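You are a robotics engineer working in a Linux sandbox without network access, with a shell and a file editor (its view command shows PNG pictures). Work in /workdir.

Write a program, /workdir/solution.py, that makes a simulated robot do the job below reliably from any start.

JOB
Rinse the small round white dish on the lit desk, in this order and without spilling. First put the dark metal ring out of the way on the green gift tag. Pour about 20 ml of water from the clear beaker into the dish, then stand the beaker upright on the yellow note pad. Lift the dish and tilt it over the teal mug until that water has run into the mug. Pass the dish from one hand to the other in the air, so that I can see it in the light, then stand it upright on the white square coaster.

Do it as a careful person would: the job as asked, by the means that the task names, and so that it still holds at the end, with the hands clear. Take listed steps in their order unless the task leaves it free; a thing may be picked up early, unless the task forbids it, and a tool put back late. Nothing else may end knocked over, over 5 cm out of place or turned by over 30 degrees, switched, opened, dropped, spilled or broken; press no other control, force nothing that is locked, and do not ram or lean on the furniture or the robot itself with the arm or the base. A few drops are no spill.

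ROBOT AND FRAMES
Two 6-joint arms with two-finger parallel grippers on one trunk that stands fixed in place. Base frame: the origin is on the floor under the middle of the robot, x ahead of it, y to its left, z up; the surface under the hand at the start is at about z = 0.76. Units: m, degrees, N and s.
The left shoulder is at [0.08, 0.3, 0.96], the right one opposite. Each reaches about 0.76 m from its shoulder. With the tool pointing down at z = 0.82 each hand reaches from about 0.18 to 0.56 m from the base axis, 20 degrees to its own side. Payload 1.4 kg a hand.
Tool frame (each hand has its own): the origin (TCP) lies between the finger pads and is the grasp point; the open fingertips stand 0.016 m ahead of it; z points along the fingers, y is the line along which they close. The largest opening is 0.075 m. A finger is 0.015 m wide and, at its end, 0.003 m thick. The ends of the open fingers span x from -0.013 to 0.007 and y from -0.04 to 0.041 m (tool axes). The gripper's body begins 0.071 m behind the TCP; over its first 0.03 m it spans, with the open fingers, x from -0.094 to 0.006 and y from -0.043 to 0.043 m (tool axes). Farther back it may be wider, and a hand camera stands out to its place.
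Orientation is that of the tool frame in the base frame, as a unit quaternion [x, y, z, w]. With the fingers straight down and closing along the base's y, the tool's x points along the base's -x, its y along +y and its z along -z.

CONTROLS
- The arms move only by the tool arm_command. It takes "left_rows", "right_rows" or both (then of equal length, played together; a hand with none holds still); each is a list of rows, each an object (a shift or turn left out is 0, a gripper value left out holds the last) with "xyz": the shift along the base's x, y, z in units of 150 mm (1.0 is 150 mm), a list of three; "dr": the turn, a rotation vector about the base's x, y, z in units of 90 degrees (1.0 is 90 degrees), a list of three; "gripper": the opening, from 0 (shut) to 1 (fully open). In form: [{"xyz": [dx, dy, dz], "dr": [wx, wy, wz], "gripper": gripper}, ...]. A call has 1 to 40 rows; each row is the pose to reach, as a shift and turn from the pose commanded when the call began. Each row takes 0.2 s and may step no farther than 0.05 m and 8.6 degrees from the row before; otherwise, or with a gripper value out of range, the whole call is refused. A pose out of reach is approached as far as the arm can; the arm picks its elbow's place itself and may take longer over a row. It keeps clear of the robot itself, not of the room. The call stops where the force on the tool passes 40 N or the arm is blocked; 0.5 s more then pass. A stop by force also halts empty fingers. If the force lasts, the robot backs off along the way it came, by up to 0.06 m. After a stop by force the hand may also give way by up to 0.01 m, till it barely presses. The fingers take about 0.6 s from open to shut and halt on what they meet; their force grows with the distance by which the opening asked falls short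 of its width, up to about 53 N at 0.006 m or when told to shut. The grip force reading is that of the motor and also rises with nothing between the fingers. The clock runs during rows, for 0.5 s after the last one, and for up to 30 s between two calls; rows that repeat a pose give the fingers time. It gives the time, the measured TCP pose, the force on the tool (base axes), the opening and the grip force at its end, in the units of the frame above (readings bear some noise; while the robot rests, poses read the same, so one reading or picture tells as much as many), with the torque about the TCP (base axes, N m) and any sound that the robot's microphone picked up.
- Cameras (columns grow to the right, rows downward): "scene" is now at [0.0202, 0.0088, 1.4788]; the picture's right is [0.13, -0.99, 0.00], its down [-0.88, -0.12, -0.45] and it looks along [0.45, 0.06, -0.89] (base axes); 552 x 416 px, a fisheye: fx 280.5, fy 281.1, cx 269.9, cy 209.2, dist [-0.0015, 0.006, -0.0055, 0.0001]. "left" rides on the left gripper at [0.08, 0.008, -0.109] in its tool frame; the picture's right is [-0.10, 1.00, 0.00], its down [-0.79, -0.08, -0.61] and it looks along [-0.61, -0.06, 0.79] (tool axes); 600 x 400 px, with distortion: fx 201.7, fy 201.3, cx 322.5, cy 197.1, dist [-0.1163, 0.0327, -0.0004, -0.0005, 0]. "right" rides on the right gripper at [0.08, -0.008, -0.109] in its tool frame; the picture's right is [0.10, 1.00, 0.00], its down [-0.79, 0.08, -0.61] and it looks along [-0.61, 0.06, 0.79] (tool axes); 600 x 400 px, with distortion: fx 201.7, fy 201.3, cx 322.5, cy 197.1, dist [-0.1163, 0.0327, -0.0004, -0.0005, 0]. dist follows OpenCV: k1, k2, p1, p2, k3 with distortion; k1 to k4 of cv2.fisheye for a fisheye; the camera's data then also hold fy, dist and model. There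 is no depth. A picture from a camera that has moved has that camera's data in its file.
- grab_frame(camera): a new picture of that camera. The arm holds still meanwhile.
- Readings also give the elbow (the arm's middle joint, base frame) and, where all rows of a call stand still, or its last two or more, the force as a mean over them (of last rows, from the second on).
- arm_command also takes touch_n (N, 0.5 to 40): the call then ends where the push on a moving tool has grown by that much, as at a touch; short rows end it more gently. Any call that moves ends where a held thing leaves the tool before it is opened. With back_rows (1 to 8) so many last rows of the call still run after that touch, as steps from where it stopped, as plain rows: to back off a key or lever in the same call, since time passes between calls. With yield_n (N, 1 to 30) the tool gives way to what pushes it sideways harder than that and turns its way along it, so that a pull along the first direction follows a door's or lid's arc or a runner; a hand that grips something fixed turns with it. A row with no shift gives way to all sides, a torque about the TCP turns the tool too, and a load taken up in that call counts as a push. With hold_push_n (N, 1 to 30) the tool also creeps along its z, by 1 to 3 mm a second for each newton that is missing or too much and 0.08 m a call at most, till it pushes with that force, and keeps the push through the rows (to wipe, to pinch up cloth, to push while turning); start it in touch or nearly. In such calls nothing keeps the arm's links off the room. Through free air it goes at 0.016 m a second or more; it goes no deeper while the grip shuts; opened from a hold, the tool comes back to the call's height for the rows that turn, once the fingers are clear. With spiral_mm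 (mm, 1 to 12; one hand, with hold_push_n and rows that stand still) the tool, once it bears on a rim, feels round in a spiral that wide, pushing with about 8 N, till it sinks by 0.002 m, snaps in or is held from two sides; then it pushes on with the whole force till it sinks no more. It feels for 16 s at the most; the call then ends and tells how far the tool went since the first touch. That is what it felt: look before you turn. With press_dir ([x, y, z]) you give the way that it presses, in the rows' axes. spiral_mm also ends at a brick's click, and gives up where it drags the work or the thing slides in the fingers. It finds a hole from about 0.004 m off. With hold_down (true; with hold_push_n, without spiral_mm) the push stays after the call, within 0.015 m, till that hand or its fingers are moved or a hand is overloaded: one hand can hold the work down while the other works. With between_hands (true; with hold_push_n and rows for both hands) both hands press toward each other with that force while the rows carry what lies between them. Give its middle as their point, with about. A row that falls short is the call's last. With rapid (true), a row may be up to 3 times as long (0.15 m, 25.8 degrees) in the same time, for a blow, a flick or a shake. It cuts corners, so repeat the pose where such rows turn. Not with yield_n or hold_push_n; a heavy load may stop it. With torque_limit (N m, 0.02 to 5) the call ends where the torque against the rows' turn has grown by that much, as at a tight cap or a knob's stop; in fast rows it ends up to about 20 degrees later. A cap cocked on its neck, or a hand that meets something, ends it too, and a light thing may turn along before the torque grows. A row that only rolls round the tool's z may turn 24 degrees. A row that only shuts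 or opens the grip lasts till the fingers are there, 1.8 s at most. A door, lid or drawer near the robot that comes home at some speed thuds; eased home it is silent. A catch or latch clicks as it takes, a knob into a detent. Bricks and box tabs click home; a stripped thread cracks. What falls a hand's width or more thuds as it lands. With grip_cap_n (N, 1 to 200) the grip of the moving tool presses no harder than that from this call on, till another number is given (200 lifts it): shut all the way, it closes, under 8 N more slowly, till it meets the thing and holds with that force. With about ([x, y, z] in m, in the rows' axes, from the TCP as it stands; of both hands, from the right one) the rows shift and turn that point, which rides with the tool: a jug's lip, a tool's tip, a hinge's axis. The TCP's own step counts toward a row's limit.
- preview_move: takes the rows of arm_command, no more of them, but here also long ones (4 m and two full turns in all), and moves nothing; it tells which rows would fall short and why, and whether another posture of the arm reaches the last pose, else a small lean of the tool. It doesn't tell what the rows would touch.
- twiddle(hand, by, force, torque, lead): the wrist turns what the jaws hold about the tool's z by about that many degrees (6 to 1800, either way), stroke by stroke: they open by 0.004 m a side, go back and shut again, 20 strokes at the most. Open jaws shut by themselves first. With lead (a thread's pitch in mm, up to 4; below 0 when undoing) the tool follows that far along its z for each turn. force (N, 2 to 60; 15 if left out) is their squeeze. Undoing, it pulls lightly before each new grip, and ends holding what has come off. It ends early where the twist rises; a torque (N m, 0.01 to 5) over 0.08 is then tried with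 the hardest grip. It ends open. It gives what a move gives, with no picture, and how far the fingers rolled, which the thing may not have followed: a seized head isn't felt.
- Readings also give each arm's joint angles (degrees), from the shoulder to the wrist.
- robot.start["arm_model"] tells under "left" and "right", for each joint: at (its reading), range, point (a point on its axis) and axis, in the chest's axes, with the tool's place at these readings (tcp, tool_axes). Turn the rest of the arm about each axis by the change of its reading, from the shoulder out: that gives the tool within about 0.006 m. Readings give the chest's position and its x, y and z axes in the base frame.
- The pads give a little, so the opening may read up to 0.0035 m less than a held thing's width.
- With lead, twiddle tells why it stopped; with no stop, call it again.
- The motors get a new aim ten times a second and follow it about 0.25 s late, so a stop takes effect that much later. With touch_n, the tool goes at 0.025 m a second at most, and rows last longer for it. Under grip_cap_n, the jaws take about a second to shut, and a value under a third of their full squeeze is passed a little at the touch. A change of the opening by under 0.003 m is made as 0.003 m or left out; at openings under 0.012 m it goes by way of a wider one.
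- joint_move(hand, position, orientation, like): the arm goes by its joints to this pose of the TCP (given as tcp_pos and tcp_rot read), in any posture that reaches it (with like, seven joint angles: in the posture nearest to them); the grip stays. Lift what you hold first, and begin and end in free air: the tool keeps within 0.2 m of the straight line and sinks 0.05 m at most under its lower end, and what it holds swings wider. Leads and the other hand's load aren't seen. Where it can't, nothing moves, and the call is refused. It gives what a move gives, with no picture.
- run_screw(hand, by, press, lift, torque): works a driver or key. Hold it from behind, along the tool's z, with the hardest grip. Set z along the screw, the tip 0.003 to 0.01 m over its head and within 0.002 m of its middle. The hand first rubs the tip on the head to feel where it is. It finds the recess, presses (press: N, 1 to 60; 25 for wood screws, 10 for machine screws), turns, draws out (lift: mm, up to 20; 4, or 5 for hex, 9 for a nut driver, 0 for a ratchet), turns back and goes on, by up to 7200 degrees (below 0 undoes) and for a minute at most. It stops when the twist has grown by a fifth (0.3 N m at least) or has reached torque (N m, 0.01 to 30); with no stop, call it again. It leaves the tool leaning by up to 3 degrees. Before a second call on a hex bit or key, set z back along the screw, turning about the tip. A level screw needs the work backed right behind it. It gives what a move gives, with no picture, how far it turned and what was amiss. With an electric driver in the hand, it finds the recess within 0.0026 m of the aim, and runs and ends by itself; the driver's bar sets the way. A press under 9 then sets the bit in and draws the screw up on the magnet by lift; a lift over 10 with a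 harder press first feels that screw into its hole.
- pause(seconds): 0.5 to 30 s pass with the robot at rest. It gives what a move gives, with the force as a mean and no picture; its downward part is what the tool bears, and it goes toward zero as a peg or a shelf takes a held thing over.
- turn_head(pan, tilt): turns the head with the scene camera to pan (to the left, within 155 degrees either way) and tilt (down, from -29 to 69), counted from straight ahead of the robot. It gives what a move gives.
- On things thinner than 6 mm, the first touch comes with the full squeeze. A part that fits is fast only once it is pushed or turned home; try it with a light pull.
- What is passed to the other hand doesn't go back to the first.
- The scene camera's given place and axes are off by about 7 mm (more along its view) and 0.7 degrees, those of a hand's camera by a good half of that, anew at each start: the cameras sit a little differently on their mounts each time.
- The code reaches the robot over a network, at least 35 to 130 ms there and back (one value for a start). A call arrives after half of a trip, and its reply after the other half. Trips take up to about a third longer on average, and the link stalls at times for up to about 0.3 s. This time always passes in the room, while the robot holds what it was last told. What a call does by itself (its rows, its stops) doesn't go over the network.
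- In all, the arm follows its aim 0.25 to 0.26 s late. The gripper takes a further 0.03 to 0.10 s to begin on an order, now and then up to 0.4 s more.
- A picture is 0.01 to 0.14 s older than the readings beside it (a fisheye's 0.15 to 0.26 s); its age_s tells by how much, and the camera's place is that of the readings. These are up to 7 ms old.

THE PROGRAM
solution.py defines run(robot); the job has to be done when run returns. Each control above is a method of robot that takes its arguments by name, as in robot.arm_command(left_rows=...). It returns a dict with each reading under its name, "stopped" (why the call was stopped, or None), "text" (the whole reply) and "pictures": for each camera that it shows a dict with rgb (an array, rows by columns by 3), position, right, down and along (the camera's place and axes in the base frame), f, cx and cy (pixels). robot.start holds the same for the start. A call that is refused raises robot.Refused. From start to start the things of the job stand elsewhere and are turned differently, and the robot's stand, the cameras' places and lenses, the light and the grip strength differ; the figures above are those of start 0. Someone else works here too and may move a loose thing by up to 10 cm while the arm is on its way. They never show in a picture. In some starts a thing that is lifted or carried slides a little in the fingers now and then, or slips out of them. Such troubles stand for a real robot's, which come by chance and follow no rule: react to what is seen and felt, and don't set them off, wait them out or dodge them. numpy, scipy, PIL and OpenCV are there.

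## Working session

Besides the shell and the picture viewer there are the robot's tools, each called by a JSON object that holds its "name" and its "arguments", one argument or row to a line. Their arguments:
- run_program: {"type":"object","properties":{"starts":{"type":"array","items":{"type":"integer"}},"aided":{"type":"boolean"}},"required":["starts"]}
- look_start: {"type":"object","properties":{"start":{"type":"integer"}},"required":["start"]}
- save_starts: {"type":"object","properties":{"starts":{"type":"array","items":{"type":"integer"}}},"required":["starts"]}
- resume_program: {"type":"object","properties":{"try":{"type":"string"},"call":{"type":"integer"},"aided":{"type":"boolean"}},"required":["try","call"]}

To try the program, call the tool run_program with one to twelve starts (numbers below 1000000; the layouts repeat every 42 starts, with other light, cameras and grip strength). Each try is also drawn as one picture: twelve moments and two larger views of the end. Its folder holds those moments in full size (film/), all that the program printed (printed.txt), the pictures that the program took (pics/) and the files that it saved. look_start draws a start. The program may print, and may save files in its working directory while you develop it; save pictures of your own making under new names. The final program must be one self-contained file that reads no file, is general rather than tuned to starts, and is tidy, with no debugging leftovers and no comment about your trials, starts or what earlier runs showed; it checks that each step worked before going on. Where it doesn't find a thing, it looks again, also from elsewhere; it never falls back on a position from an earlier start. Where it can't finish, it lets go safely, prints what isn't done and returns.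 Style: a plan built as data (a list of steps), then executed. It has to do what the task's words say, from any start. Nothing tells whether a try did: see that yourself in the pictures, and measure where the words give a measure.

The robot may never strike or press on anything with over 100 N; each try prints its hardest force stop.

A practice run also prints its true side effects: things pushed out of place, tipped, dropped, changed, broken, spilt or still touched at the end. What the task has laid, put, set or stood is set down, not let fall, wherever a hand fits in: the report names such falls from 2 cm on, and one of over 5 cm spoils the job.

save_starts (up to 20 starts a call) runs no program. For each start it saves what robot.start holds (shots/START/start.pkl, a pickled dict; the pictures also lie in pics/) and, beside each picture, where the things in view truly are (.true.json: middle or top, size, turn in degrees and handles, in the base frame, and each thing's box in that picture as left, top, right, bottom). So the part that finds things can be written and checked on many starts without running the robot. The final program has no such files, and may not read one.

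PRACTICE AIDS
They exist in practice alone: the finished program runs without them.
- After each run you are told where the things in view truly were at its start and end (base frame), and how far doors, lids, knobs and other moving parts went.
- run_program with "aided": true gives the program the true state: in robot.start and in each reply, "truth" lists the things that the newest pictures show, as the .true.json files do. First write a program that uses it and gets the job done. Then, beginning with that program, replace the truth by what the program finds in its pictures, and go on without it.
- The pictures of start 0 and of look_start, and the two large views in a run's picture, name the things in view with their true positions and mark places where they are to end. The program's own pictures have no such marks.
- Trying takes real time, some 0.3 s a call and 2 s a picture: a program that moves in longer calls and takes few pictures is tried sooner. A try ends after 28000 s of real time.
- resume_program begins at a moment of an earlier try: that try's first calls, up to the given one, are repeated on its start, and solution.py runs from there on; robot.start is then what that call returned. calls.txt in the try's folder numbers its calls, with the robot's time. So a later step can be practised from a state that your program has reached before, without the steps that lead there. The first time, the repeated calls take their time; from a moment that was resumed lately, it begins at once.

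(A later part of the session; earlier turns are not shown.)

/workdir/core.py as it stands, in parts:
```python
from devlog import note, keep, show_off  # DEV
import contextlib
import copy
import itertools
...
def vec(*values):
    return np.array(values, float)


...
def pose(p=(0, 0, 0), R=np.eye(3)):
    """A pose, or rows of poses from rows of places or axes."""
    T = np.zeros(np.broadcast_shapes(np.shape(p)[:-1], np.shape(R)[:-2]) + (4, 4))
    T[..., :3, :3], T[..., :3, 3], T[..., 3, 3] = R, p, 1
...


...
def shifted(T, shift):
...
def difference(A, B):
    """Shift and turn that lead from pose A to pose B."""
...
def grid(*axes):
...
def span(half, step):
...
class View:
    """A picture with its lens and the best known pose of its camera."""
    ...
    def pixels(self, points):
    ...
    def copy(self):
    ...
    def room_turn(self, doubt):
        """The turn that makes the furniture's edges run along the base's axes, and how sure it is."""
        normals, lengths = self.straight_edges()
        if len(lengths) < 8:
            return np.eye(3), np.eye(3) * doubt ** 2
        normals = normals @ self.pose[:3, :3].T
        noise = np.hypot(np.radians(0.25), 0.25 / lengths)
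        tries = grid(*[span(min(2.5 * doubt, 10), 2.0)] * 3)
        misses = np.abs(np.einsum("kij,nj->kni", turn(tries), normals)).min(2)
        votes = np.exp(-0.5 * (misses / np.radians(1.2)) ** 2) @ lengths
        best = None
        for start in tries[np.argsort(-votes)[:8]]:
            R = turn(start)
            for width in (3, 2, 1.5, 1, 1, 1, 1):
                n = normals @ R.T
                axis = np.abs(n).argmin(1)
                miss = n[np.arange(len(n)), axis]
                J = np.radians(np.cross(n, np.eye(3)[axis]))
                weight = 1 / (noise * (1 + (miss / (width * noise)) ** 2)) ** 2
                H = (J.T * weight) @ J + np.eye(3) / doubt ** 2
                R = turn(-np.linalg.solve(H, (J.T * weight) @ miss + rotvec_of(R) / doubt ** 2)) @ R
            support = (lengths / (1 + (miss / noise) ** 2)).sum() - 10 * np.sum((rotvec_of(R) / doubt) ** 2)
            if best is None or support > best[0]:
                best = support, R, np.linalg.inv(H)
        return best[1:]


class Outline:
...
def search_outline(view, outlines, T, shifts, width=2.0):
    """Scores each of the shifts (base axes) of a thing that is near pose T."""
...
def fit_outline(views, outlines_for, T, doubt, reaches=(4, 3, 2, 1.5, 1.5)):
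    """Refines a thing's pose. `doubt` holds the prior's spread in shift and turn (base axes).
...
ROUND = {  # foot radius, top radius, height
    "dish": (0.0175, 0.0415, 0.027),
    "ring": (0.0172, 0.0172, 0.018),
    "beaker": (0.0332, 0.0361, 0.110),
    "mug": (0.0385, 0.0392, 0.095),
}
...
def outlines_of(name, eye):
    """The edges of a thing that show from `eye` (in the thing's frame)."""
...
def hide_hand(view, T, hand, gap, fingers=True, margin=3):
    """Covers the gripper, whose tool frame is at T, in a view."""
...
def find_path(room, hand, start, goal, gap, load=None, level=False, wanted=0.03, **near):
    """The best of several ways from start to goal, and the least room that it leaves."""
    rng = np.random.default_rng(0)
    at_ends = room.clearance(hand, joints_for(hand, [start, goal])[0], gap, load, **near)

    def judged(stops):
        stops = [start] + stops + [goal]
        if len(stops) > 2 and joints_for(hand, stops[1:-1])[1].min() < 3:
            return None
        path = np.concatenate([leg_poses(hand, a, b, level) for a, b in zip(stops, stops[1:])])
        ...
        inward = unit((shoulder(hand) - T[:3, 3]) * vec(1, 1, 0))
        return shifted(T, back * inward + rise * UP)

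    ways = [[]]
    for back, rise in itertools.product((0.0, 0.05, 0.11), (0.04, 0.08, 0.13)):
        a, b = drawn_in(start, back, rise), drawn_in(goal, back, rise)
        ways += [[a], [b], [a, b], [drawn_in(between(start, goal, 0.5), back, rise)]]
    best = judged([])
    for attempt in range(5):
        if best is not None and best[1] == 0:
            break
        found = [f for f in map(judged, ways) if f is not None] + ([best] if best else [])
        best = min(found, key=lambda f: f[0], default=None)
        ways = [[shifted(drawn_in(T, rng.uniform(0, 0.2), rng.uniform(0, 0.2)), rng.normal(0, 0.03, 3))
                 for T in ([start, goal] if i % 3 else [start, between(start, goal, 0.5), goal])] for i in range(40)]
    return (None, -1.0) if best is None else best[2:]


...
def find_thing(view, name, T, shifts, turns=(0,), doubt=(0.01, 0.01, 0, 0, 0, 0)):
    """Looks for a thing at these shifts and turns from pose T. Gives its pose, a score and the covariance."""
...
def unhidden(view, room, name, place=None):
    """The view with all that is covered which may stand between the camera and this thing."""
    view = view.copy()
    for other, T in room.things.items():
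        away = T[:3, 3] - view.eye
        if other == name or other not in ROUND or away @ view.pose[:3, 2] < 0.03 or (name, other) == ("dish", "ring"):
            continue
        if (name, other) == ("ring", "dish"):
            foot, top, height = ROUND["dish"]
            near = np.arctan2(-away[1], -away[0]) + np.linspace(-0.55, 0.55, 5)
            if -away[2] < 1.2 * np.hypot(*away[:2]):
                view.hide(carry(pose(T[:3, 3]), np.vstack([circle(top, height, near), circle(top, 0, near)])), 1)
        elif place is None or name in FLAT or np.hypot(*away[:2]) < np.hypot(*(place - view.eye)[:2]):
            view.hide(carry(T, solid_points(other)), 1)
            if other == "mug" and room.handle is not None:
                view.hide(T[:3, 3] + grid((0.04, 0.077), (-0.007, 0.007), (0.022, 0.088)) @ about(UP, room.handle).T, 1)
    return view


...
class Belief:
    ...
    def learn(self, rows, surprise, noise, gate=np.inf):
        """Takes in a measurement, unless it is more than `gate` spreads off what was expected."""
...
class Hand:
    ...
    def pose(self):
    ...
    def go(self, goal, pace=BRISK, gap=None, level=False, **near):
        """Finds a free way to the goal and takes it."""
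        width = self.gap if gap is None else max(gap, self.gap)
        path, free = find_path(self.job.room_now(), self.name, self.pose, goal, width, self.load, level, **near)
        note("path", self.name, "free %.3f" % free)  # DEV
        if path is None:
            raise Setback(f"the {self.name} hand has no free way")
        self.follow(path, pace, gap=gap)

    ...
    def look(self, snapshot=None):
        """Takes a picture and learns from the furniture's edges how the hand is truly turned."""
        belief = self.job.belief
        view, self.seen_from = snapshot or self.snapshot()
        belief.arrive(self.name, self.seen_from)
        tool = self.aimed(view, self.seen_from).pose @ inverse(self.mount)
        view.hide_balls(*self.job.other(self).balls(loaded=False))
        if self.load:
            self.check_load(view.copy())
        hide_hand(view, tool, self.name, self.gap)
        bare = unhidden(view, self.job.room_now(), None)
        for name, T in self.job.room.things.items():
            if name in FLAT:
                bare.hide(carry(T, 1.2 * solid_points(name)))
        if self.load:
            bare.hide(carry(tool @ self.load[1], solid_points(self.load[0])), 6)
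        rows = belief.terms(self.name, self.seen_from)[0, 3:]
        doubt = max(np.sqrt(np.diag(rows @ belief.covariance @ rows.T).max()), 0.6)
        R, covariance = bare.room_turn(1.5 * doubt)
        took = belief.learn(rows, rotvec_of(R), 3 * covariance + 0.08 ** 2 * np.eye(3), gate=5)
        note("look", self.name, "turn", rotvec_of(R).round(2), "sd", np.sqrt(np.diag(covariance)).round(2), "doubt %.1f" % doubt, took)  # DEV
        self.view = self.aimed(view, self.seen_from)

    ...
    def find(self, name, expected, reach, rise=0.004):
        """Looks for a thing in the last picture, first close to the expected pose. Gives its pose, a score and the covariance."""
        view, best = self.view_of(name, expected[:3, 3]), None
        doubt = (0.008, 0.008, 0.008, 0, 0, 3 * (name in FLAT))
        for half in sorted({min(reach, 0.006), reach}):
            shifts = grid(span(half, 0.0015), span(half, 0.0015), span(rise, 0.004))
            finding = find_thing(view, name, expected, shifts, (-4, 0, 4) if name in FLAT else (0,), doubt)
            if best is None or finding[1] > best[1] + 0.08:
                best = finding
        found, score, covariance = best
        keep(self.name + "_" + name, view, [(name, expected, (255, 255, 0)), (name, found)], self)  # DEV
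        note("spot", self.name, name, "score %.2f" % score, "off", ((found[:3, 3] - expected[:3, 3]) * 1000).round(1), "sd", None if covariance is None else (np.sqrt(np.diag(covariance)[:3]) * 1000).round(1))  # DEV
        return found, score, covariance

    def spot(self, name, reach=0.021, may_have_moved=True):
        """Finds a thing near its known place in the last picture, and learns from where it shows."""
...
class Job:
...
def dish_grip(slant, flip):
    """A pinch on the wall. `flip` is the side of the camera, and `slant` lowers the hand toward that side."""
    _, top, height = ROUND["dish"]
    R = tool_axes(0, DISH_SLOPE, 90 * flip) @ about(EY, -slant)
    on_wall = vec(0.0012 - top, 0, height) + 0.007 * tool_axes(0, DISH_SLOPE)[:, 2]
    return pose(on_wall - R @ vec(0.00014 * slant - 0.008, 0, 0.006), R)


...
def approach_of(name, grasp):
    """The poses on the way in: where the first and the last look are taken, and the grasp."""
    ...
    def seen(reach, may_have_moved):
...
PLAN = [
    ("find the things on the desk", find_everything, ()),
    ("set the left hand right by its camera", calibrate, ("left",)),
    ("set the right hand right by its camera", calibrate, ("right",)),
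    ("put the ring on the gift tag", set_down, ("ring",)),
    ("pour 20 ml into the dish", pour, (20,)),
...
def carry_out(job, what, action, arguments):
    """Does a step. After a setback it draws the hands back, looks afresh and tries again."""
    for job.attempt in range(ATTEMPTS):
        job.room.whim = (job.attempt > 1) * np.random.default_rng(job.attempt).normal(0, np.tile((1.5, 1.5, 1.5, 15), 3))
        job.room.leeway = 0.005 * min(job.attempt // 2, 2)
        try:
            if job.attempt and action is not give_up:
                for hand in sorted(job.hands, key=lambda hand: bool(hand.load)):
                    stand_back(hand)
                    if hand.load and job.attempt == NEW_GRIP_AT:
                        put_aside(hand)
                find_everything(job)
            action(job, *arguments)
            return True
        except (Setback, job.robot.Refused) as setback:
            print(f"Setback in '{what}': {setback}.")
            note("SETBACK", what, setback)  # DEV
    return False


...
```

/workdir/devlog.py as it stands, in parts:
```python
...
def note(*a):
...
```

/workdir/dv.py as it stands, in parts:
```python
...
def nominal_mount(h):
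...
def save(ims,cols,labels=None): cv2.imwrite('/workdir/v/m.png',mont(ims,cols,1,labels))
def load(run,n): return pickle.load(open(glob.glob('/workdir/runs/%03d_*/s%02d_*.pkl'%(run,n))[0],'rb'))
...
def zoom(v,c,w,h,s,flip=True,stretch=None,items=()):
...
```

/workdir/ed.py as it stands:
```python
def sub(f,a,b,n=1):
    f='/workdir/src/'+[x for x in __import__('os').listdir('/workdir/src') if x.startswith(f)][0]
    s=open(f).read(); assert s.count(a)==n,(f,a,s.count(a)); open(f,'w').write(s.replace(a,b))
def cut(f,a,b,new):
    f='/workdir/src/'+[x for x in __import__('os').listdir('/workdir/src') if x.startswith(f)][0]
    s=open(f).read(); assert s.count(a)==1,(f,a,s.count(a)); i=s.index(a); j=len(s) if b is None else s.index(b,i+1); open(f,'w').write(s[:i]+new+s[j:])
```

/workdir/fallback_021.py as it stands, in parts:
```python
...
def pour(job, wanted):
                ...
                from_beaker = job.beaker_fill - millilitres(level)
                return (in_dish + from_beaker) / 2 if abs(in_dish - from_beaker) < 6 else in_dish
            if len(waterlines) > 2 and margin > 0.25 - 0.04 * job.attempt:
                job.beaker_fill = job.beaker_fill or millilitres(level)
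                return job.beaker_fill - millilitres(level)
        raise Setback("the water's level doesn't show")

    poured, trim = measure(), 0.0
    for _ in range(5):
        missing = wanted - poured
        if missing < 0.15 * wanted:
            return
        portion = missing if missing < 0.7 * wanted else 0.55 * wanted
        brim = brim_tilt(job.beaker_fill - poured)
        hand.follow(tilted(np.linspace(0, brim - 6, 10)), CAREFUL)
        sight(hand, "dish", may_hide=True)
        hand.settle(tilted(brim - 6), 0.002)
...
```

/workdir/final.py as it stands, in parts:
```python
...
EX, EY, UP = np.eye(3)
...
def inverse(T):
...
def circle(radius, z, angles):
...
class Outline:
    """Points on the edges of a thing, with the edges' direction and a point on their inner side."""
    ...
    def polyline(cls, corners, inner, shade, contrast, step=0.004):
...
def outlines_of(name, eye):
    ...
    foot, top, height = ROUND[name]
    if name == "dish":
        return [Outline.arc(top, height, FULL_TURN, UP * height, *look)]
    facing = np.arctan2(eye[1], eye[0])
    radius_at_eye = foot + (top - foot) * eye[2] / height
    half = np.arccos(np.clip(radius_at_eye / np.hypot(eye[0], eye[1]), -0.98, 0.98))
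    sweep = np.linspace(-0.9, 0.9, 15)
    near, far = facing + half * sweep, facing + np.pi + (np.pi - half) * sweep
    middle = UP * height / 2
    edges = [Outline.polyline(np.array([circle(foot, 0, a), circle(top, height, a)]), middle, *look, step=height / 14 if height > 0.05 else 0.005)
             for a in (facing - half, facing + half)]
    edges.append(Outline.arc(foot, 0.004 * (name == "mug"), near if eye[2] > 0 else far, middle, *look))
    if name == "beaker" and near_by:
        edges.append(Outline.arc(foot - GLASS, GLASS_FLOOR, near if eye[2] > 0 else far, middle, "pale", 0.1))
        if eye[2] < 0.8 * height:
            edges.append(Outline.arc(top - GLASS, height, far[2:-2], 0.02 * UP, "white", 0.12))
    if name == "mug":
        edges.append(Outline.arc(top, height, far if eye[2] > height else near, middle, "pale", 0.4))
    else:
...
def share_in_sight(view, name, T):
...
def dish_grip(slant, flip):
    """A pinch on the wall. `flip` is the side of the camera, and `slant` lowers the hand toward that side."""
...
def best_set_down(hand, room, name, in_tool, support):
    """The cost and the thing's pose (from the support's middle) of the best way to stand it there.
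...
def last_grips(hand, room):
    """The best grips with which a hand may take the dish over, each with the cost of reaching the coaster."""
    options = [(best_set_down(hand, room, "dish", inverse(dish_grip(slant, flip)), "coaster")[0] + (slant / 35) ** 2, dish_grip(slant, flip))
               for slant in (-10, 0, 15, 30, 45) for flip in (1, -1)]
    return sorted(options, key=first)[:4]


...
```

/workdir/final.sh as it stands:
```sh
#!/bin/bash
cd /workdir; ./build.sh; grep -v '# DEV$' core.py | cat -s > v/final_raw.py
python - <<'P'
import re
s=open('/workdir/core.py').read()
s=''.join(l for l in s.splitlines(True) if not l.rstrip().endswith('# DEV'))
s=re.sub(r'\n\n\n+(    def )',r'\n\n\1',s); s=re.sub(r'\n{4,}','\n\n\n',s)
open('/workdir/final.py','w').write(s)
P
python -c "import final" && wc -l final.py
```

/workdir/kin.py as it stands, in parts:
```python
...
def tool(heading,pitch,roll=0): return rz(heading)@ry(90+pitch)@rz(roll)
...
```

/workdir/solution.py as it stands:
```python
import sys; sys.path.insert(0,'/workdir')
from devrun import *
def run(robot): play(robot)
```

```bash
cd /workdir; python - <<'E'
from ed import *
sub('p4','"""The best of several ways from start to goal, and the least room that it leaves."""','"""The best of several ways from start to goal, or None where each of them runs into something."""')
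sub('p4','    for attempt in range(5):','    for _ in range(5):')
sub('p4','    return (None, -1.0) if best is None else best[2:]','    return best[2] if best is not None and best[3] > min(at_ends.min(), 0) - 0.003 else None')
sub('p6','path, free = find_path(','path = find_path(')
sub('p6','''        note("path", self.name, "free %.3f" % free)  # DEV\n''','')
sub('p6','took = belief.learn(','belief.learn(')
sub('p6','"doubt %.1f" % doubt, took)','"doubt %.1f" % doubt)')
sub('p5','''            foot, top, height = ROUND["dish"]
            near = np.arctan2(-away''','''            _, top, height = ROUND["dish"]
            near = np.arctan2(-away''')
sub('p6','''        found, score, covariance = best
''','''        found, score, covariance = best  # DEV
''')
sub('p6','''        return found, score, covariance

    def spot''','''        return best

    def spot''')
sub('p1','import contextlib\n','''"""Rinses the dish: ring to the tag, water into the dish, beaker to the pad, dish emptied, passed and put on the coaster.

The head camera finds the desk and the things on it. The hand cameras correct the arms' errors before
each grip and each set-down, and gauge the water. PLAN, at the end, lists the steps.
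"""

import contextlib
''')
sub('pa','except (Setback, job.robot.Refused) as setback:','except (Setback, job.robot.Refused, LookupError, ValueError) as setback:  # a blank picture can fail a fit')
E
awk 'length>140 && !/DEV$/ {print FILENAME": "FNR": "$0}' src/p*.py; grep -n "path is None" -B3 -A3 src/p6*.py; cat build.sh
```

```text
src/p3_things.py: 65:     edges = [Outline.polyline(np.array([circle(foot, 0, a), circle(top, height, a)]), middle, *look, step=height / 14 if height > 0.05 else 0.005)
src/p7_job.py: 93:             if hidden and (score < 0.9 - 0.1 * self.attempt or share_in_sight(unhidden(view, room, name, found[:3, 3]), name, found) < 0.95):
src/p8_plan.py: 31:             cost[rows] = np.where((slack > 0.5) & (free > 0.001), 6 * np.exp(-np.abs(slack) / margin) + 10 * np.exp(-np.abs(free) / 0.007), np.inf)
src/p8_plan.py: 202:     options = [(best_set_down(hand, room, "dish", inverse(dish_grip(slant, flip)), "coaster")[0] + (slant / 35) ** 2, dish_grip(slant, flip))
230-        """Finds a free way to the goal and takes it."""
231-        width = self.gap if gap is None else max(gap, self.gap)
232-        path = find_path(self.job.room_now(), self.name, self.pose, goal, width, self.load, level, **near)
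233:        if path is None:
234-            raise Setback(f"the {self.name} hand has no free way")
235-        self.follow(path, pace, gap=gap)
236-
#!/bin/bash
cd /workdir; (echo "from devlog import note, keep, show_off  # DEV"; cat src/p*.py) > core.py
```

```bash
cd /workdir; python - <<'E'
from ed import *
sub('p3','''    middle = UP * height / 2
    edges = [Outline.polyline(np.array([circle(foot, 0, a), circle(top, height, a)]), middle, *look, step=height / 14 if height > 0.05 else 0.005)
''','''    middle, step = UP * height / 2, height / 14 if height > 0.05 else 0.005
    edges = [Outline.polyline(np.array([circle(foot, 0, a), circle(top, height, a)]), middle, *look, step=step)
''')
sub('p7','''            if hidden and (score < 0.9 - 0.1 * self.attempt or share_in_sight(''','''            if hidden and (score < 0.9 - 0.1 * self.attempt
                           or share_in_sight(''')
sub('p8','''            cost[rows] = np.where((slack > 0.5) & (free > 0.001), 6 * np.exp(-np.abs(slack) / margin) + 10 * np.exp(-np.abs(free) / 0.007), np.inf)
''','''            tightness = 6 * np.exp(-np.abs(slack) / margin) + 10 * np.exp(-np.abs(free) / 0.007)
            cost[rows] = np.where((slack > 0.5) & (free > 0.001), tightness, np.inf)
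''')
cut('p8','    options = [(best_set_down(hand, room, "dish", inverse(dish_grip(slant, flip))','    return sorted(options, key=first)[:4]','''    options = []
    for slant, flip in itertools.product((-10, 0, 15, 30, 45), (1, -1)):
        grip = dish_grip(slant, flip)
        options.append((best_set_down(hand, room, "dish", inverse(grip), "coaster")[0] + (slant / 35) ** 2, grip))
''')
E
./final.sh; cp final.py solution.py; head -14 solution.py; tail -52 solution.py; grep -n "def last_grips" -A9 solution.py
```

```text
2057 final.py
"""Rinses the dish: ring to the tag, water into the dish, beaker to the pad, dish emptied, passed and put on the coaster.

The head camera finds the desk and the things on it. The hand cameras correct the arms' errors before
each grip and each set-down, and gauge the water. PLAN, at the end, lists the steps.
"""

import contextlib
import copy
import itertools

import cv2
import numpy as np
from scipy.ndimage import gaussian_filter1d
from scipy.spatial.transform import Rotation
        stand_back(hand)
        if hand.load:
            put_aside(hand)


# ----------------------------------------------------------------------------
# The plan
# ----------------------------------------------------------------------------

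PLAN = [
    ("find the things on the desk", find_everything, ()),
    ("set the left hand right by its camera", calibrate, ("left",)),
    ("set the right hand right by its camera", calibrate, ("right",)),
    ("put the ring on the gift tag", set_down, ("ring",)),
    ("pour 20 ml into the dish", pour, (20,)),
    ("stand the beaker on the note pad", set_down, ("beaker",)),
    ("empty the dish into the mug", empty_dish, ()),
    ("pass the dish to the other hand", pass_dish, ()),
    ("stand the dish on the coaster", set_down, ("dish",)),
    ("check that everything stands in its place", check_places, ()),
]
ATTEMPTS, NEW_GRIP_AT = 7, 4


def carry_out(job, what, action, arguments):
    """Does a step. After a setback it draws the hands back, looks afresh and tries again."""
    for job.attempt in range(ATTEMPTS):
        job.room.whim = (job.attempt > 1) * np.random.default_rng(job.attempt).normal(0, np.tile((1.5, 1.5, 1.5, 15), 3))
        job.room.leeway = 0.005 * min(job.attempt // 2, 2)
        try:
            if job.attempt and action is not give_up:
                for hand in sorted(job.hands, key=lambda hand: bool(hand.load)):
                    stand_back(hand)
                    if hand.load and job.attempt == NEW_GRIP_AT:
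                        put_aside(hand)
                find_everything(job)
            action(job, *arguments)
            return True
        except (Setback, job.robot.Refused, LookupError, ValueError) as setback:  # a blank picture can fail a fit
            print(f"Setback in '{what}': {setback}.")
    return False


def run(robot):
    job = Job(robot)
    for index, step in enumerate(PLAN):
        if not carry_out(job, *step):
            if job.room.corner is not None:
                carry_out(job, "let go safely", give_up, ())
            print("Not done: " + "; ".join(what for what, _, _ in PLAN[index:]) + ".")
            return
    print("The job is done.")
1589:def last_grips(hand, room):
1590-    """The best grips with which a hand may take the dish over, each with the cost of reaching the coaster."""
1591-    options = []
1592-    for slant, flip in itertools.product((-10, 0, 15, 30, 45), (1, -1)):
1593-        grip = dish_grip(slant, flip)
1594-        options.append((best_set_down(hand, room, "dish", inverse(grip), "coaster")[0] + (slant / 35) ** 2, grip))
1595-    return sorted(options, key=first)[:4]
1596-
1597-
1598-def tipped(name, lips, headings, tilts, sides):
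```

{"name": "run_program", "arguments": {
  "starts": [210,217]
}}

```text
start 210: the program ran to its end; ended at 232 s after 131 calls; force stops 0; side effects: none; picture: runs/045_start210/film.png
truly, at the start (base frame, m): napkin ring middle [0.47, 0.03, 0.773], turned -90.0 degrees; gift tag middle [0.699, 0.128, 0.761], turned -168.0 degrees; water beaker middle [0.47, 0.17, 0.815], turned -90.0 degrees; pin dish middle [0.47, 0.03, 0.773], turned -90.0 degrees; note pad middle [0.565, 0.165, 0.766], turned -90.0 degrees; mug middle [0.477, -0.115, 0.807], turned 60.0 degrees; blank coaster middle [0.679, -0.014, 0.762], turned 77.0 degrees; bookplate middle [0.55, -0.4, 0.761], turned -94.0 degrees; copy paper stack middle [0.587, 0.36, 0.776], turned -90.0 degrees; desk light switch middle [0.638, -0.158, 0.866], slid to 0.012 (shut 0.0, open 0.012); stapler head middle [0.518, -0.54, 0.808], turned to -0.0 degrees (shut 0.0, open 12.0); stapler middle [0.52, -0.54, 0.78], turned -90.0 degrees; desk top drawer middle [0.597, 0.223, 0.663], slid to 0.0 (shut 0.0, open 0.368); printer test page button middle [0.68, 0.465, 0.912], slid to -0.0 (shut 0.0, open 0.002); printer power button middle [0.68, 0.495, 0.912], slid to -0.0 (shut 0.0, open 0.002); printer middle [0.661, 0.36, 0.834], turned -90.0 degrees
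truly, at the end (base frame, m): napkin ring middle [0.702, 0.12, 0.77], turned -64.0 degrees; gift tag middle [0.699, 0.128, 0.761], turned -168.0 degrees; water beaker middle [0.567, 0.165, 0.827], turned -104.0 degrees; pin dish middle [0.679, -0.013, 0.777], turned 156.0 degrees; note pad middle [0.565, 0.165, 0.766], turned -90.0 degrees; mug middle [0.477, -0.115, 0.807], turned 60.0 degrees; blank coaster middle [0.679, -0.014, 0.762], turned 77.0 degrees; stapler head middle [0.518, -0.54, 0.808], turned to -0.0 degrees (shut 0.0, open 12.0); bookplate middle [0.55, -0.4, 0.761], turned -94.0 degrees; stapler middle [0.52, -0.54, 0.78], turned -90.0 degrees; copy paper stack middle [0.587, 0.36, 0.776], turned -90.0 degrees; hole punch lever middle [0.537, -0.67, 0.883], turned to -0.0 degrees (shut 0.0, open 32.0); printer test page button middle [0.68, 0.465, 0.912], slid to -0.0 (shut 0.0, open 0.002); hole punch ram middle [0.56, -0.67, 0.797], slid to -0.0 (shut 0.0, open 0.016)
truly, parts that move: desk light switch slides from 0 (shut) to 12 (open) mm: 12 at the start, 12 to 12 on the way, 12 at the end; stapler head turns from 0 (shut) to 12 (open) degrees: -0 at the start, -0 to -0 on the way, -0 at the end; desk top drawer slides from 0 (shut) to 368 (open) mm: 0 at the start, 0 to 0 on the way, 0 at the end; printer test page button slides from 0 (shut) to 2 (open) mm: -0 at the start, -0 to -0 on the way, -0 at the end; printer power button slides from 0 (shut) to 2 (open) mm: -0 at the start, -0 to -0 on the way, -0 at the end; hole punch lever turns from 0 (shut) to 32 (open) degrees: -0 at the start, -0 to -0 on the way, -0 at the end; desk middle drawer slides from 0 (shut) to 368 (open) mm: 0 at the start, 0 to 0 on the way, 0 at the end; hole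 punch ram slides from 0 (shut) to 16 (open) mm: -0 at the start, -0 to -0 on the way, -0 at the end
The job is done.

start 217: the program ran to its end; ended at 340 s after 164 calls; force stops 0; side effects: none; picture: runs/045_start217/film.png
truly, at the start (base frame, m): napkin ring middle [0.42, 0.03, 0.773], turned -90.0 degrees; gift tag middle [0.66, 0.087, 0.761], turned -87.0 degrees; water beaker middle [0.42, 0.17, 0.815], turned -90.0 degrees; pin dish middle [0.42, 0.03, 0.773], turned -90.0 degrees; note pad middle [0.546, 0.097, 0.766], turned 92.0 degrees; mug middle [0.447, -0.12, 0.807], turned 90.0 degrees; blank coaster middle [0.615, -0.105, 0.762], turned 13.0 degrees; bookplate middle [0.5, -0.4, 0.761], turned -94.0 degrees; copy paper stack middle [0.537, 0.36, 0.776], turned -90.0 degrees; desk light switch middle [0.588, -0.158, 0.866], slid to 0.012 (shut 0.0, open 0.012); stapler head middle [0.468, -0.54, 0.808], turned to -0.0 degrees (shut 0.0, open 12.0); stapler middle [0.47, -0.54, 0.78], turned -90.0 degrees; desk top drawer middle [0.547, 0.223, 0.663], slid to 0.0 (shut 0.0, open 0.368); printer test page button middle [0.63, 0.465, 0.912], slid to -0.0 (shut 0.0, open 0.002); printer power button middle [0.63, 0.495, 0.912], slid to -0.0 (shut 0.0, open 0.002); printer middle [0.611, 0.36, 0.834], turned -90.0 degrees
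truly, at the end (base frame, m): napkin ring middle [0.665, 0.086, 0.77], turned -104.0 degrees; gift tag middle [0.66, 0.087, 0.761], turned -87.0 degrees; water beaker middle [0.549, 0.097, 0.827], turned -68.0 degrees; pin dish middle [0.6, -0.106, 0.777], turned -43.0 degrees; note pad middle [0.546, 0.097, 0.766], turned 92.0 degrees; mug middle [0.501, -0.081, 0.807], turned 84.0 degrees; blank coaster middle [0.615, -0.105, 0.762], turned 13.0 degrees; stapler head middle [0.468, -0.54, 0.808], turned to -0.0 degrees (shut 0.0, open 12.0); bookplate middle [0.5, -0.4, 0.761], turned -94.0 degrees; copy paper stack middle [0.537, 0.36, 0.776], turned -90.0 degrees; stapler middle [0.47, -0.54, 0.78], turned -90.0 degrees; printer test page button middle [0.63, 0.465, 0.912], slid to -0.0 (shut 0.0, open 0.002); printer power button middle [0.63, 0.495, 0.912], slid to -0.0 (shut 0.0, open 0.002); hole punch lever middle [0.487, -0.67, 0.883], turned to -0.0 degrees (shut 0.0, open 32.0); desk light switch middle [0.588, -0.158, 0.866], slid to 0.012 (shut 0.0, open 0.012); hole punch ram middle [0.51, -0.67, 0.797], slid to -0.0 (shut 0.0, open 0.016)
truly, parts that move: desk light switch slides from 0 (shut) to 12 (open) mm: 12 at the start, 12 to 12 on the way, 12 at the end; stapler head turns from 0 (shut) to 12 (open) degrees: -0 at the start, -0 to -0 on the way, -0 at the end; desk top drawer slides from 0 (shut) to 368 (open) mm: 0 at the start, 0 to 0 on the way, 0 at the end; printer test page button slides from 0 (shut) to 2 (open) mm: -0 at the start, -0 to -0 on the way, -0 at the end; printer power button slides from 0 (shut) to 2 (open) mm: -0 at the start, -0 to -0 on the way, -0 at the end; hole punch lever turns from 0 (shut) to 32 (open) degrees: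 -0 at the start, -0 to -0 on the way, -0 at the end; hole punch ram slides from 0 (shut) to 16 (open) mm: -0 at the start, -0 to -0 on the way, -0 at the end; desk middle drawer slides from 0 (shut) to 368 (open) mm: 0 at the start, 0 to 0 on the way, 0 at the end
Setback in 'pass the dish to the other hand': the left fingers missed the dish.
Setback in 'stand the dish on the coaster': the coaster is not where it was.
The job is done.
```

```bash
cd /workdir; ls runs/045_start217; ls runs/045_start217/pics | grep png | tail -48 | tr '\n' ' '; sed -n 88,135p runs/045_start217/calls.txt | cut -c1-260
```

```text
calls.txt
film
film.png
pics
printed.txt
solution.py
056_scene.png 059_left.png 061_left.png 066_left.png 067_left.png 068_scene.png 070_left.png 072_left.png 075_left.png 082_left.png 083_scene.png 085_left.png 087_left.png 093_left.png 096_scene.png 097_scene.png 100_right.png 102_right.png 104_right.png 109_right.png 110_scene.png 112_right.png 114_right.png 119_right.png 120_scene.png 123_right.png 125_left.png 127_left.png 140_scene.png 141_scene.png 144_right.png 146_left.png 148_left.png 155_left.png 157_scene.png 159_left.png 161_left.png 167_scene.png 168_scene.png 171_left.png 173_left.png 174_scene.png 176_left.png 178_left.png 179_scene.png 187_left.png 190_scene.png 191_scene.png 88 181.2 s arm_command
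89 183.8 s arm_command
90 183.8 s grab_frame
91 184.1 s grab_frame
92 188.8 s arm_command
93 188.8 s grab_frame
94 191.0 s arm_command
95 191.1 s grab_frame
96 196.9 s arm_command
97 200.0 s pause
98 204.0 s arm_command
99 204.1 s grab_frame
100 204.3 s grab_frame
101 218.0 s arm_command
102 218.1 s grab_frame
103 221.7 s arm_command
104 221.7 s grab_frame
105 224.9 s arm_command
106 224.9 s grab_frame
107 227.1 s arm_command
108 229.3 s arm_command
109 230.4 s arm_command
110 231.6 s arm_command
111 234.0 s arm_command
112 237.4 s arm_command
113 239.0 s arm_command
114 243.4 s arm_command
115 244.4 s turn_head
116 245.6 s pause
117 245.6 s grab_frame
118 246.1 s grab_frame
119 259.6 s arm_command
120 259.7 s grab_frame
121 263.2 s arm_command
122 263.3 s grab_frame
123 266.4 s arm_command
124 266.5 s grab_frame
125 268.3 s arm_command
126 270.5 s arm_command
127 271.7 s arm_command
128 272.9 s arm_command
129 275.3 s arm_command
130 275.4 s grab_frame
131 280.9 s arm_command
132 281.0 s grab_frame
133 289.6 s arm_command
134 289.6 s grab_frame
135 291.1 s pause
```

View /workdir/runs/045_start217/film.png

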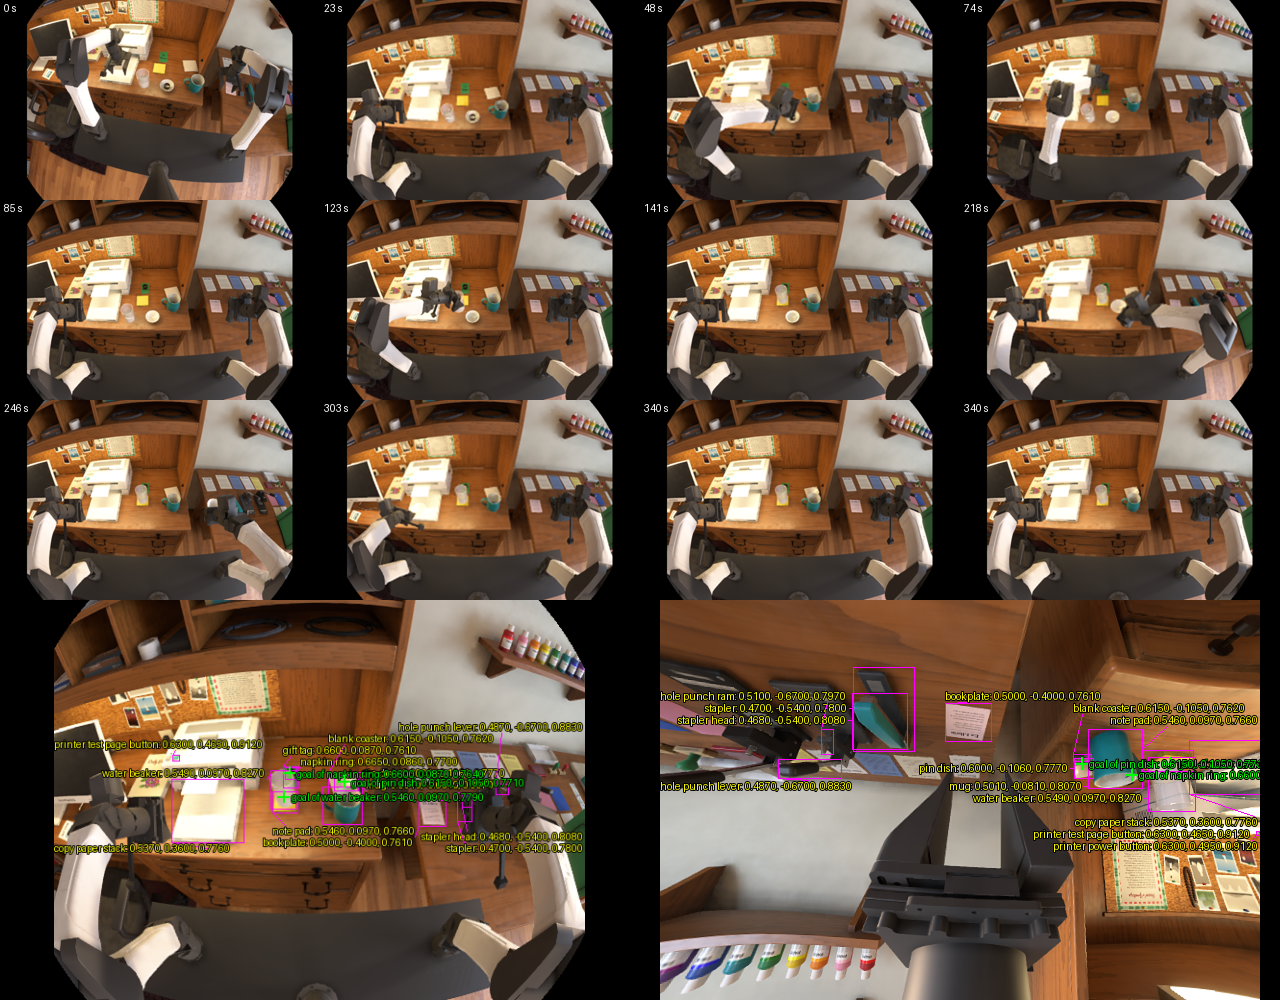

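```bash
cd /workdir; python - <<'E'
import cv2,numpy as np
ims=[]
for n in '123_right 125_left 127_left 144_right 146_left 148_left'.split():
    im=cv2.imread('runs/045_start217/pics/%s.png'%n)[::-1,::-1].copy(); cv2.putText(im,n,(5,20),0,.6,(0,255,255),2); ims.append(im)
cv2.imwrite('v/m.png',np.vstack([np.hstack(ims[:3]),np.hstack(ims[3:])]))
E
grep -h "^grip .* 0 ->" runs/04[14]_*/log.txt runs/039_*/log.txt runs/032_*/log.txt | awk '$5<0.02{print $5}' | sort -n | tr '\n' ' '
```

```text
0.002 0.0021 0.0021 0.0022 0.0022 0.0022 0.0022 0.0022 0.0022 0.0022 0.0022 0.0022 0.0023 0.0023 0.0023 0.0023 0.0023 0.0023 0.0023 0.0025 0.0025 0.0025 0.0025 0.0026 0.0027 0.0027 0.0028 0.0028 0.0028 0.0029 0.0029 0.0029 0.0029 0.0031 0.0032 0.0032 0.0032 0.0032 0.0032 0.0033 0.0034 0.0034 0.0034 0.0034 0.0036 0.0036 0.0037 0.0038 0.0039 0.004 0.0041 0.0042 0.0042 0.0043 0.0043 0.0044 0.0045 0.0045 0.0045 0.0045 0.0047 0.0047 0.0047 0.0048 0.0048 0.0049 0.0049 0.0053 0.0053 0.0054 0.0055 0.0055 0.0056 0.0058 0.0062 0.0062 0.0064 0.0064 0.0066 
```

View /workdir/v/m.png

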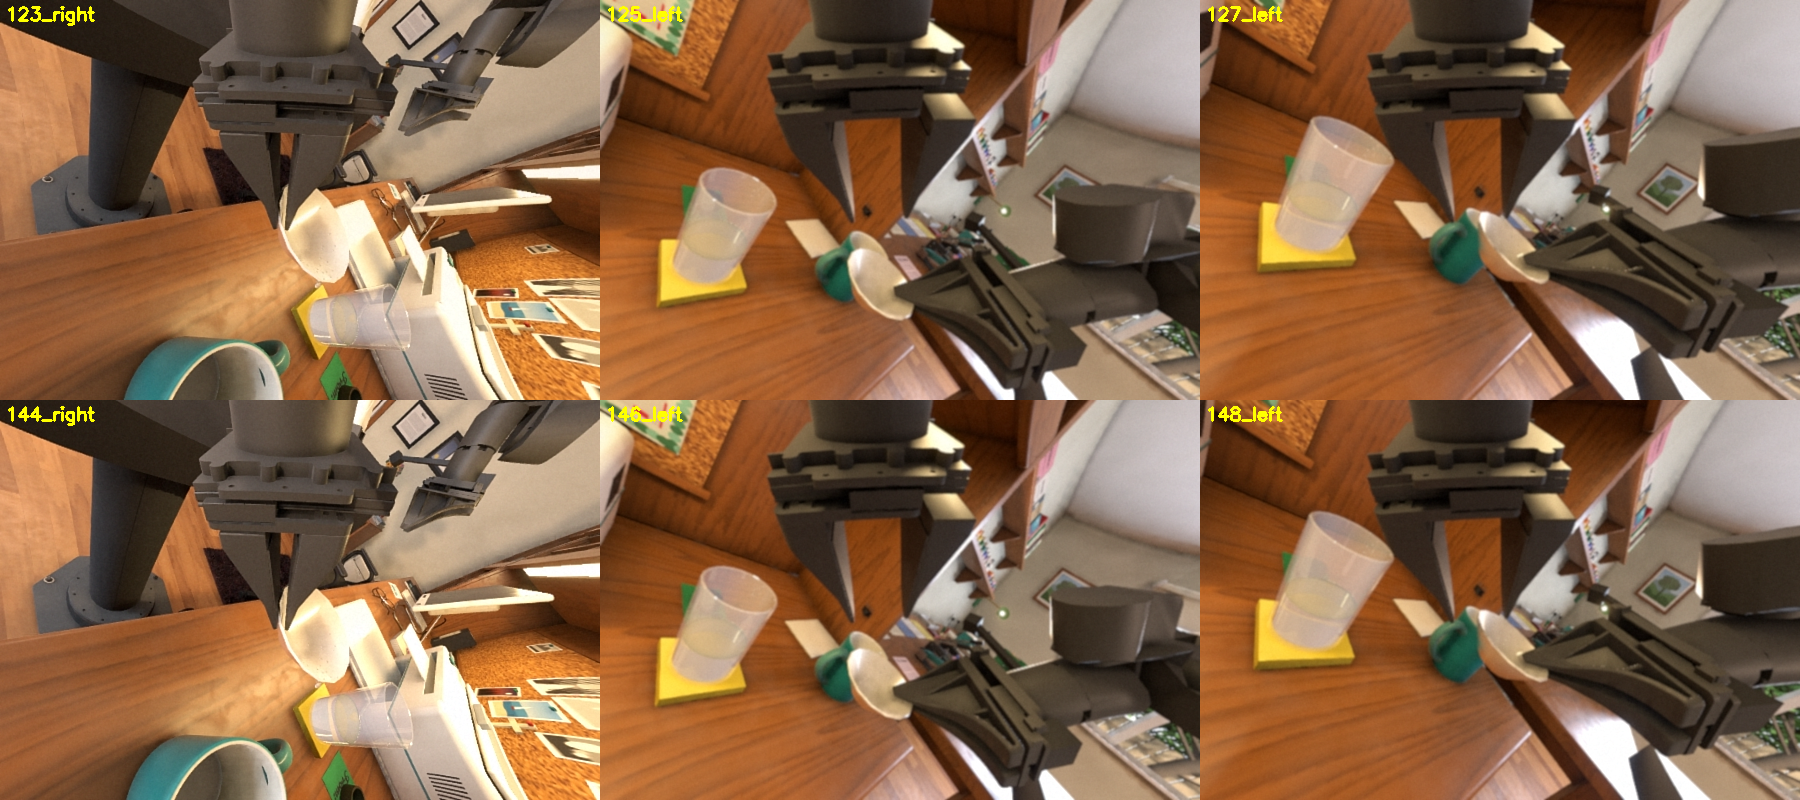

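```bash
cd /workdir; cat runs/045_start217/pics/127_left.json | head -c 900; echo; sed -n 1,60p dv.py; cat devlog.py | head -50
```

```text
{"position": [0.374, 0.1628, 0.9555], "right": [0.5209, 0.5629, -0.6417], "down": [0.6767, 0.1858, 0.7124], "along": [0.5202, -0.8054, -0.2841], "f": 201.7, "cx": 322.5, "cy": 197.1, "fy": 201.3, "dist": [-0.1163, 0.0327, -0.0004, -0.0005, 0], "model": "radial", "age_s": 0.091}
from core import *
import core, pickle, glob, json
from mont import mont
from lay import start, truth
np.set_printoptions(precision=4,suppress=True,linewidth=200)
NAMES={'ring':'napkin ring','dish':'pin dish','beaker':'water beaker','mug':'mug','tag':'gift tag','pad':'note pad','coaster':'blank coaster'}
def tpose(t): return pose([t['centre'][0],t['centre'][1],t['foot_top_z'][0]],turn(UP*t['yaw']))
def nominal_mount(h):
    s=1 if h=='left' else -1
    A=np.array([[-.0975*s,.9952,0],[0,0,0],[-.609,-.0597*s,.791]]); A[1]=np.cross(A[2],A[0])
    return pose([.08,.008*s,-.1091],Rotation.from_matrix(A.T).as_matrix())
def calib(pics,h,gap=.075):
    vs=[View(p) for p in pics]
    for v in vs: v.pose=nominal_mount(h)
    o=finger_outlines(h,gap); G=grid(*[span(.012,.0015)]*3); sc=sum(search_outline(v,o,np.eye(4),G) for v in vs)
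    T,q,_=fit_outline(vs,lambda e:o,pose(G[sc.argmax()]),[.004]*3+[.3]*3); return inverse(T)@nominal_mount(h),q
def show(v,items,s=2,crop=None,gamma=False,mask=False):
    im=v.rgb[:,:,::-1].copy()
    if gamma: im=np.uint8(np.sqrt(im/255)*255)
    if mask: im[v.clear==0]=im[v.clear==0]*[.6,.6,.6]+[70,0,0]
    x0,y0=0,0
    if crop is not None: x0,y0,w,h=[int(c) for c in crop]; x0=min(max(x0,0),im.shape[1]-w); y0=min(max(y0,0),im.shape[0]-h); im=im[y0:y0+h,x0:x0+w]
    b=cv2.resize(im,None,fx=s,fy=s,interpolation=cv2.INTER_CUBIC)
    for it in items:
        n,T=it[:2]; col=it[2] if len(it)>2 else (255,0,255)
        for o in (outlines_of(n,carry(inverse(T),v.eye)) if isinstance(n,str) else n):
            for u in o.drawn(v,T)[0]: cv2.circle(b,tuple(np.int32(np.clip(((u-[x0,y0])+.5)*s*8,-1e5,1e5))),8,col,-1,cv2.LINE_AA,3)
    return b
def save(ims,cols,labels=None): cv2.imwrite('/workdir/v/m.png',mont(ims,cols,1,labels))
def load(run,n): return pickle.load(open(glob.glob('/workdir/runs/%03d_*/s%02d_*.pkl'%(run,n))[0],'rb'))
def kload(run,n):
    d=pickle.load(open(glob.glob('/workdir/runs/%03d_*/k%03d_*.pkl'%(run,n))[0],'rb')); v=View.__new__(View); v.__dict__.update(d['view']); v.log=np.log(v.rgb.astype(np.float32)+12); d['view']=v; return d
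def zoom(v,c,w,h,s,flip=True,stretch=None,items=()):
    im=show(v,items,s,(c[0]-w//2,c[1]-h//2,w,h))
    if stretch: lo,hi=stretch; im=np.uint8(np.clip((im.astype(float)-lo)*255/(hi-lo),0,255))
    return im[::-1,::-1].copy() if flip else im
def kl(run,st,n):
    d=pickle.load(open(glob.glob('/workdir/runs/%03d_start%d/k%03d_*.pkl'%(run,st,n))[0],'rb')); v=View.__new__(View); v.__dict__.update(d['view']); v.log=np.log(v.rgb.astype(np.float32)+12); d['view']=v; return d
def jpgs(run,st,ns,cols=2,s=0.5):
    fs=[glob.glob('/workdir/runs/%03d_start%d/k%03d_*.jpg'%(run,st,n))[0] for n in ns]
    save([cv2.resize(cv2.imread(f),None,fx=s,fy=s,interpolation=cv2.INTER_AREA) for f in fs],cols,[f.split('/')[-1][:-4] for f in fs])
def topdown(v,centre,heading,z=DESK_Z,half=.13,res=.0005,gain=1):
    a=span(half,res); P=grid(a,a); h=heading_vec(heading); l=np.cross(UP,h)
    W=vec(*centre[:2],z)+P[:,1:2]*h-P[:,:1]*l
    im=v.sample(v.rgb,v.pixels(W)).reshape(len(a),len(a),3)[:,:,::-1].copy(); im=np.uint8(np.clip(im*float(gain),0,255)); n=len(a)//2
    for k in range(-12,13): cv2.line(im,(n+int(k*.01/res),n-3-3*(k%5==0)),(n+int(k*.01/res),n+3+3*(k%5==0)),(255,0,0),1)
    return im
def plot(curves,x,w=1000,h=220,lo=0,hi=1.6,title=''):
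    im=np.full((h,w,3),255,np.uint8); cols=[(200,0,0),(0,150,0),(0,0,220),(0,150,200),(200,0,200),(100,100,100),(0,0,0),(200,200,0)]
    X=(x-x[0])/(x[-1]-x[0])*(w-1)
    for t in np.arange(np.ceil(x[0]/10)*10,x[-1],10): u=int((t-x[0])/(x[-1]-x[0])*(w-1)); cv2.line(im,(u,0),(u,h),(220,220,220)); cv2.putText(im,'%d'%t,(u,h-3),0,.35,(0,0,0))
    for i,(l,c) in enumerate(curves):
        cv2.polylines(im,[np.int32(np.c_[X,h-(c-lo)/(hi-lo)*h])],False,cols[i%8],1,cv2.LINE_AA); cv2.putText(im,l,(5,26+12*i),0,.38,cols[i%8])
    cv2.putText(im,title,(5,12),0,.45,(0,0,0)); return im
import numpy as np, cv2, pickle, os, time
np.set_printoptions(precision=4,suppress=True,linewidth=220)
class D: f=None; n=0; quiet=False; job=None; t0=time.time()
def note(*a):
    if D.quiet: return
    if D.f is None: D.f=open('log.txt','w')
    print(*a,file=D.f,flush=True)
def show_off(A,B):
    import core
    s,r=core.difference(B,A); return (s*1000).round(1),r.round(1)
def keep(tag,view,items,hand=None,extra=None):
    if D.quiet: return
    import core
    D.n+=1; name='k%03d_%s'%(D.n,tag); im=view.rgb[:,:,::-1].copy(); s=2
    e=cv2.morphologyEx(view.clear,cv2.MORPH_GRADIENT,np.ones((2,2),np.uint8))>0; im[e]=(255,120,0)
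    b=cv2.resize(im,None,fx=s,fy=s,interpolation=cv2.INTER_CUBIC)
    for it in items:
        n,T=it[:2]; col=it[2] if len(it)>2 else (255,0,255)
        for o in (core.outlines_of(n,core.carry(core.inverse(T),view.eye)) if isinstance(n,str) else n):
            for u in o.drawn(view,T)[0]: cv2.circle(b,tuple(int(c) for c in np.clip((u+.5)*s*8,-1e5,1e5)),9,col,-1,cv2.LINE_AA,3)
    if hand is not None: b=b[::-1,::-1]
    cv2.imwrite(name+'.jpg',b,[cv2.IMWRITE_JPEG_QUALITY,90])
    v=view.copy(); v._shades={}; v.log=None
    pickle.dump(dict(view=v.__dict__,items=[i[:2] for i in items if isinstance(i[0],str)],extra=extra,hand=None if hand is None else dict(name=hand.name,pose=hand.pose,mount=hand.mount,gap=hand.gap,load=hand.load,things=dict(hand.job.room.things))),open(name+'.pkl','wb'))
    note('  >',name)
```

```bash
cd /workdir; cat > t49.py <<'E'
from dv import *
def pic(n):
    d=json.load(open('runs/045_start217/pics/%s.json'%n)); d['rgb']=cv2.imread('runs/045_start217/pics/%s.png'%n)[:,:,::-1].copy(); return View(d)
V={n:pic(n) for n in '123_right 144_right 125_left 127_left 146_left 148_left'.split()}
for a,b in(('123_right','144_right'),('125_left','146_left'),('127_left','148_left')):
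    s,r=difference(V[a].pose,V[b].pose); print(a,b,(s*1000).round(1),r.round(1))
v=V['148_left']; tool=v.pose@inverse(nominal_mount('left')); best=[]
for sl in(-10,0,15,30,45):
  for f in(1,-1):
    D=tool@inverse(approach_of('dish',dish_grip(sl,f))[1])
    F,sc,_=find_thing(v,'dish',D,grid(*[span(.018,.003)]*3),(0,),(.008,.008,.008,0,0,0)); best.append((sc,sl,f,F))
sc,sl,f,D=max(best,key=first); print([(round(b[0],2),b[1],b[2]) for b in best])
ims=[];lab=[]
for n in '125_left 127_left 146_left 148_left'.split():
    v=V[n]; hide_hand(v,v.pose@inverse(nominal_mount('left')),'left',.036)
    sh=grid(span(.024,.0015),span(.024,.0015),span(.016,.004)); seen=[]
    scs=search_outline(v,outlines_of('dish',vec(0,0,1)),D,sh)
    for k in np.argsort(-scs)[:1500]:
        if all(np.linalg.norm(sh[k]-s)>.008 for s in seen):
            seen.append(sh[k]); F,q,_=fit_outline([v],lambda e:outlines_of('dish',e),shifted(D,sh[k]),(.008,.008,.008,0,0,0),(3,2,1.5,1.5))
            print(n,'search %.2f fit %.2f'%(scs[k],q),((F-D)[:3,3]*1000).round(1))
            if len(seen)<4: ims.append(zoom(v,v.pixels(D[:3,3]).astype(int),130,130,3,items=[('dish',F)])); lab.append(n+' %.2f'%q)
            if len(seen)==4: break
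save(ims,6,lab)
E
python t49.py
```

```text
123_right 144_right [ 0.6  0.8 -2. ] [-0.2  0.3  0.2]
125_left 146_left [ 0.   1.3 -2.8] [-0.8  0.1  0.1]
127_left 148_left [ 1.5 -0.3 -2.9] [-0.3  0.3 -0.4]
[(np.float64(0.17), -10, 1), (np.float64(0.2), -10, -1), (np.float64(0.1), 0, 1), (np.float64(0.25), 0, -1), (np.float64(0.15), 15, 1), (np.float64(0.26), 15, -1), (np.float64(0.15), 30, 1), (np.float64(0.4), 30, -1), (np.float64(0.07), 45, 1), (np.float64(0.23), 45, -1)]
125_left search 0.82 fit 0.65 [-4.2 -4.1  1.8]
125_left search 0.69 fit 0.65 [-4.1 -4.5  1.5]
125_left search 0.61 fit 0.65 [-4.3 -3.6  2.3]
125_left search 0.54 fit 0.63 [-4.  -5.2  0.9]
127_left search 0.74 fit 0.54 [-1.8 14.6  6.6]
127_left search 0.72 fit 0.44 [ -1.6 -11.9  -2.3]
127_left search 0.68 fit 0.50 [-1.9 16.5  7.4]
127_left search 0.60 fit 0.44 [-6.6  6.2  5.6]
146_left search 0.80 fit 0.65 [-2.9 -5.4 -0.4]
146_left search 0.76 fit 0.66 [-3.  -5.  -0.1]
146_left search 0.57 fit 0.65 [-2.9 -5.8 -0.8]
146_left search 0.52 fit 0.47 [-3.1  6.9  7.5]
148_left search 0.76 fit 0.53 [-0.6 14.6  4.9]
148_left search 0.70 fit 0.44 [-0.   0.8  0.2]
148_left search 0.63 fit 0.52 [  0.6 -14.9  -5.4]
148_left search 0.59 fit 0.48 [-0.4  8.7  2.9]
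```

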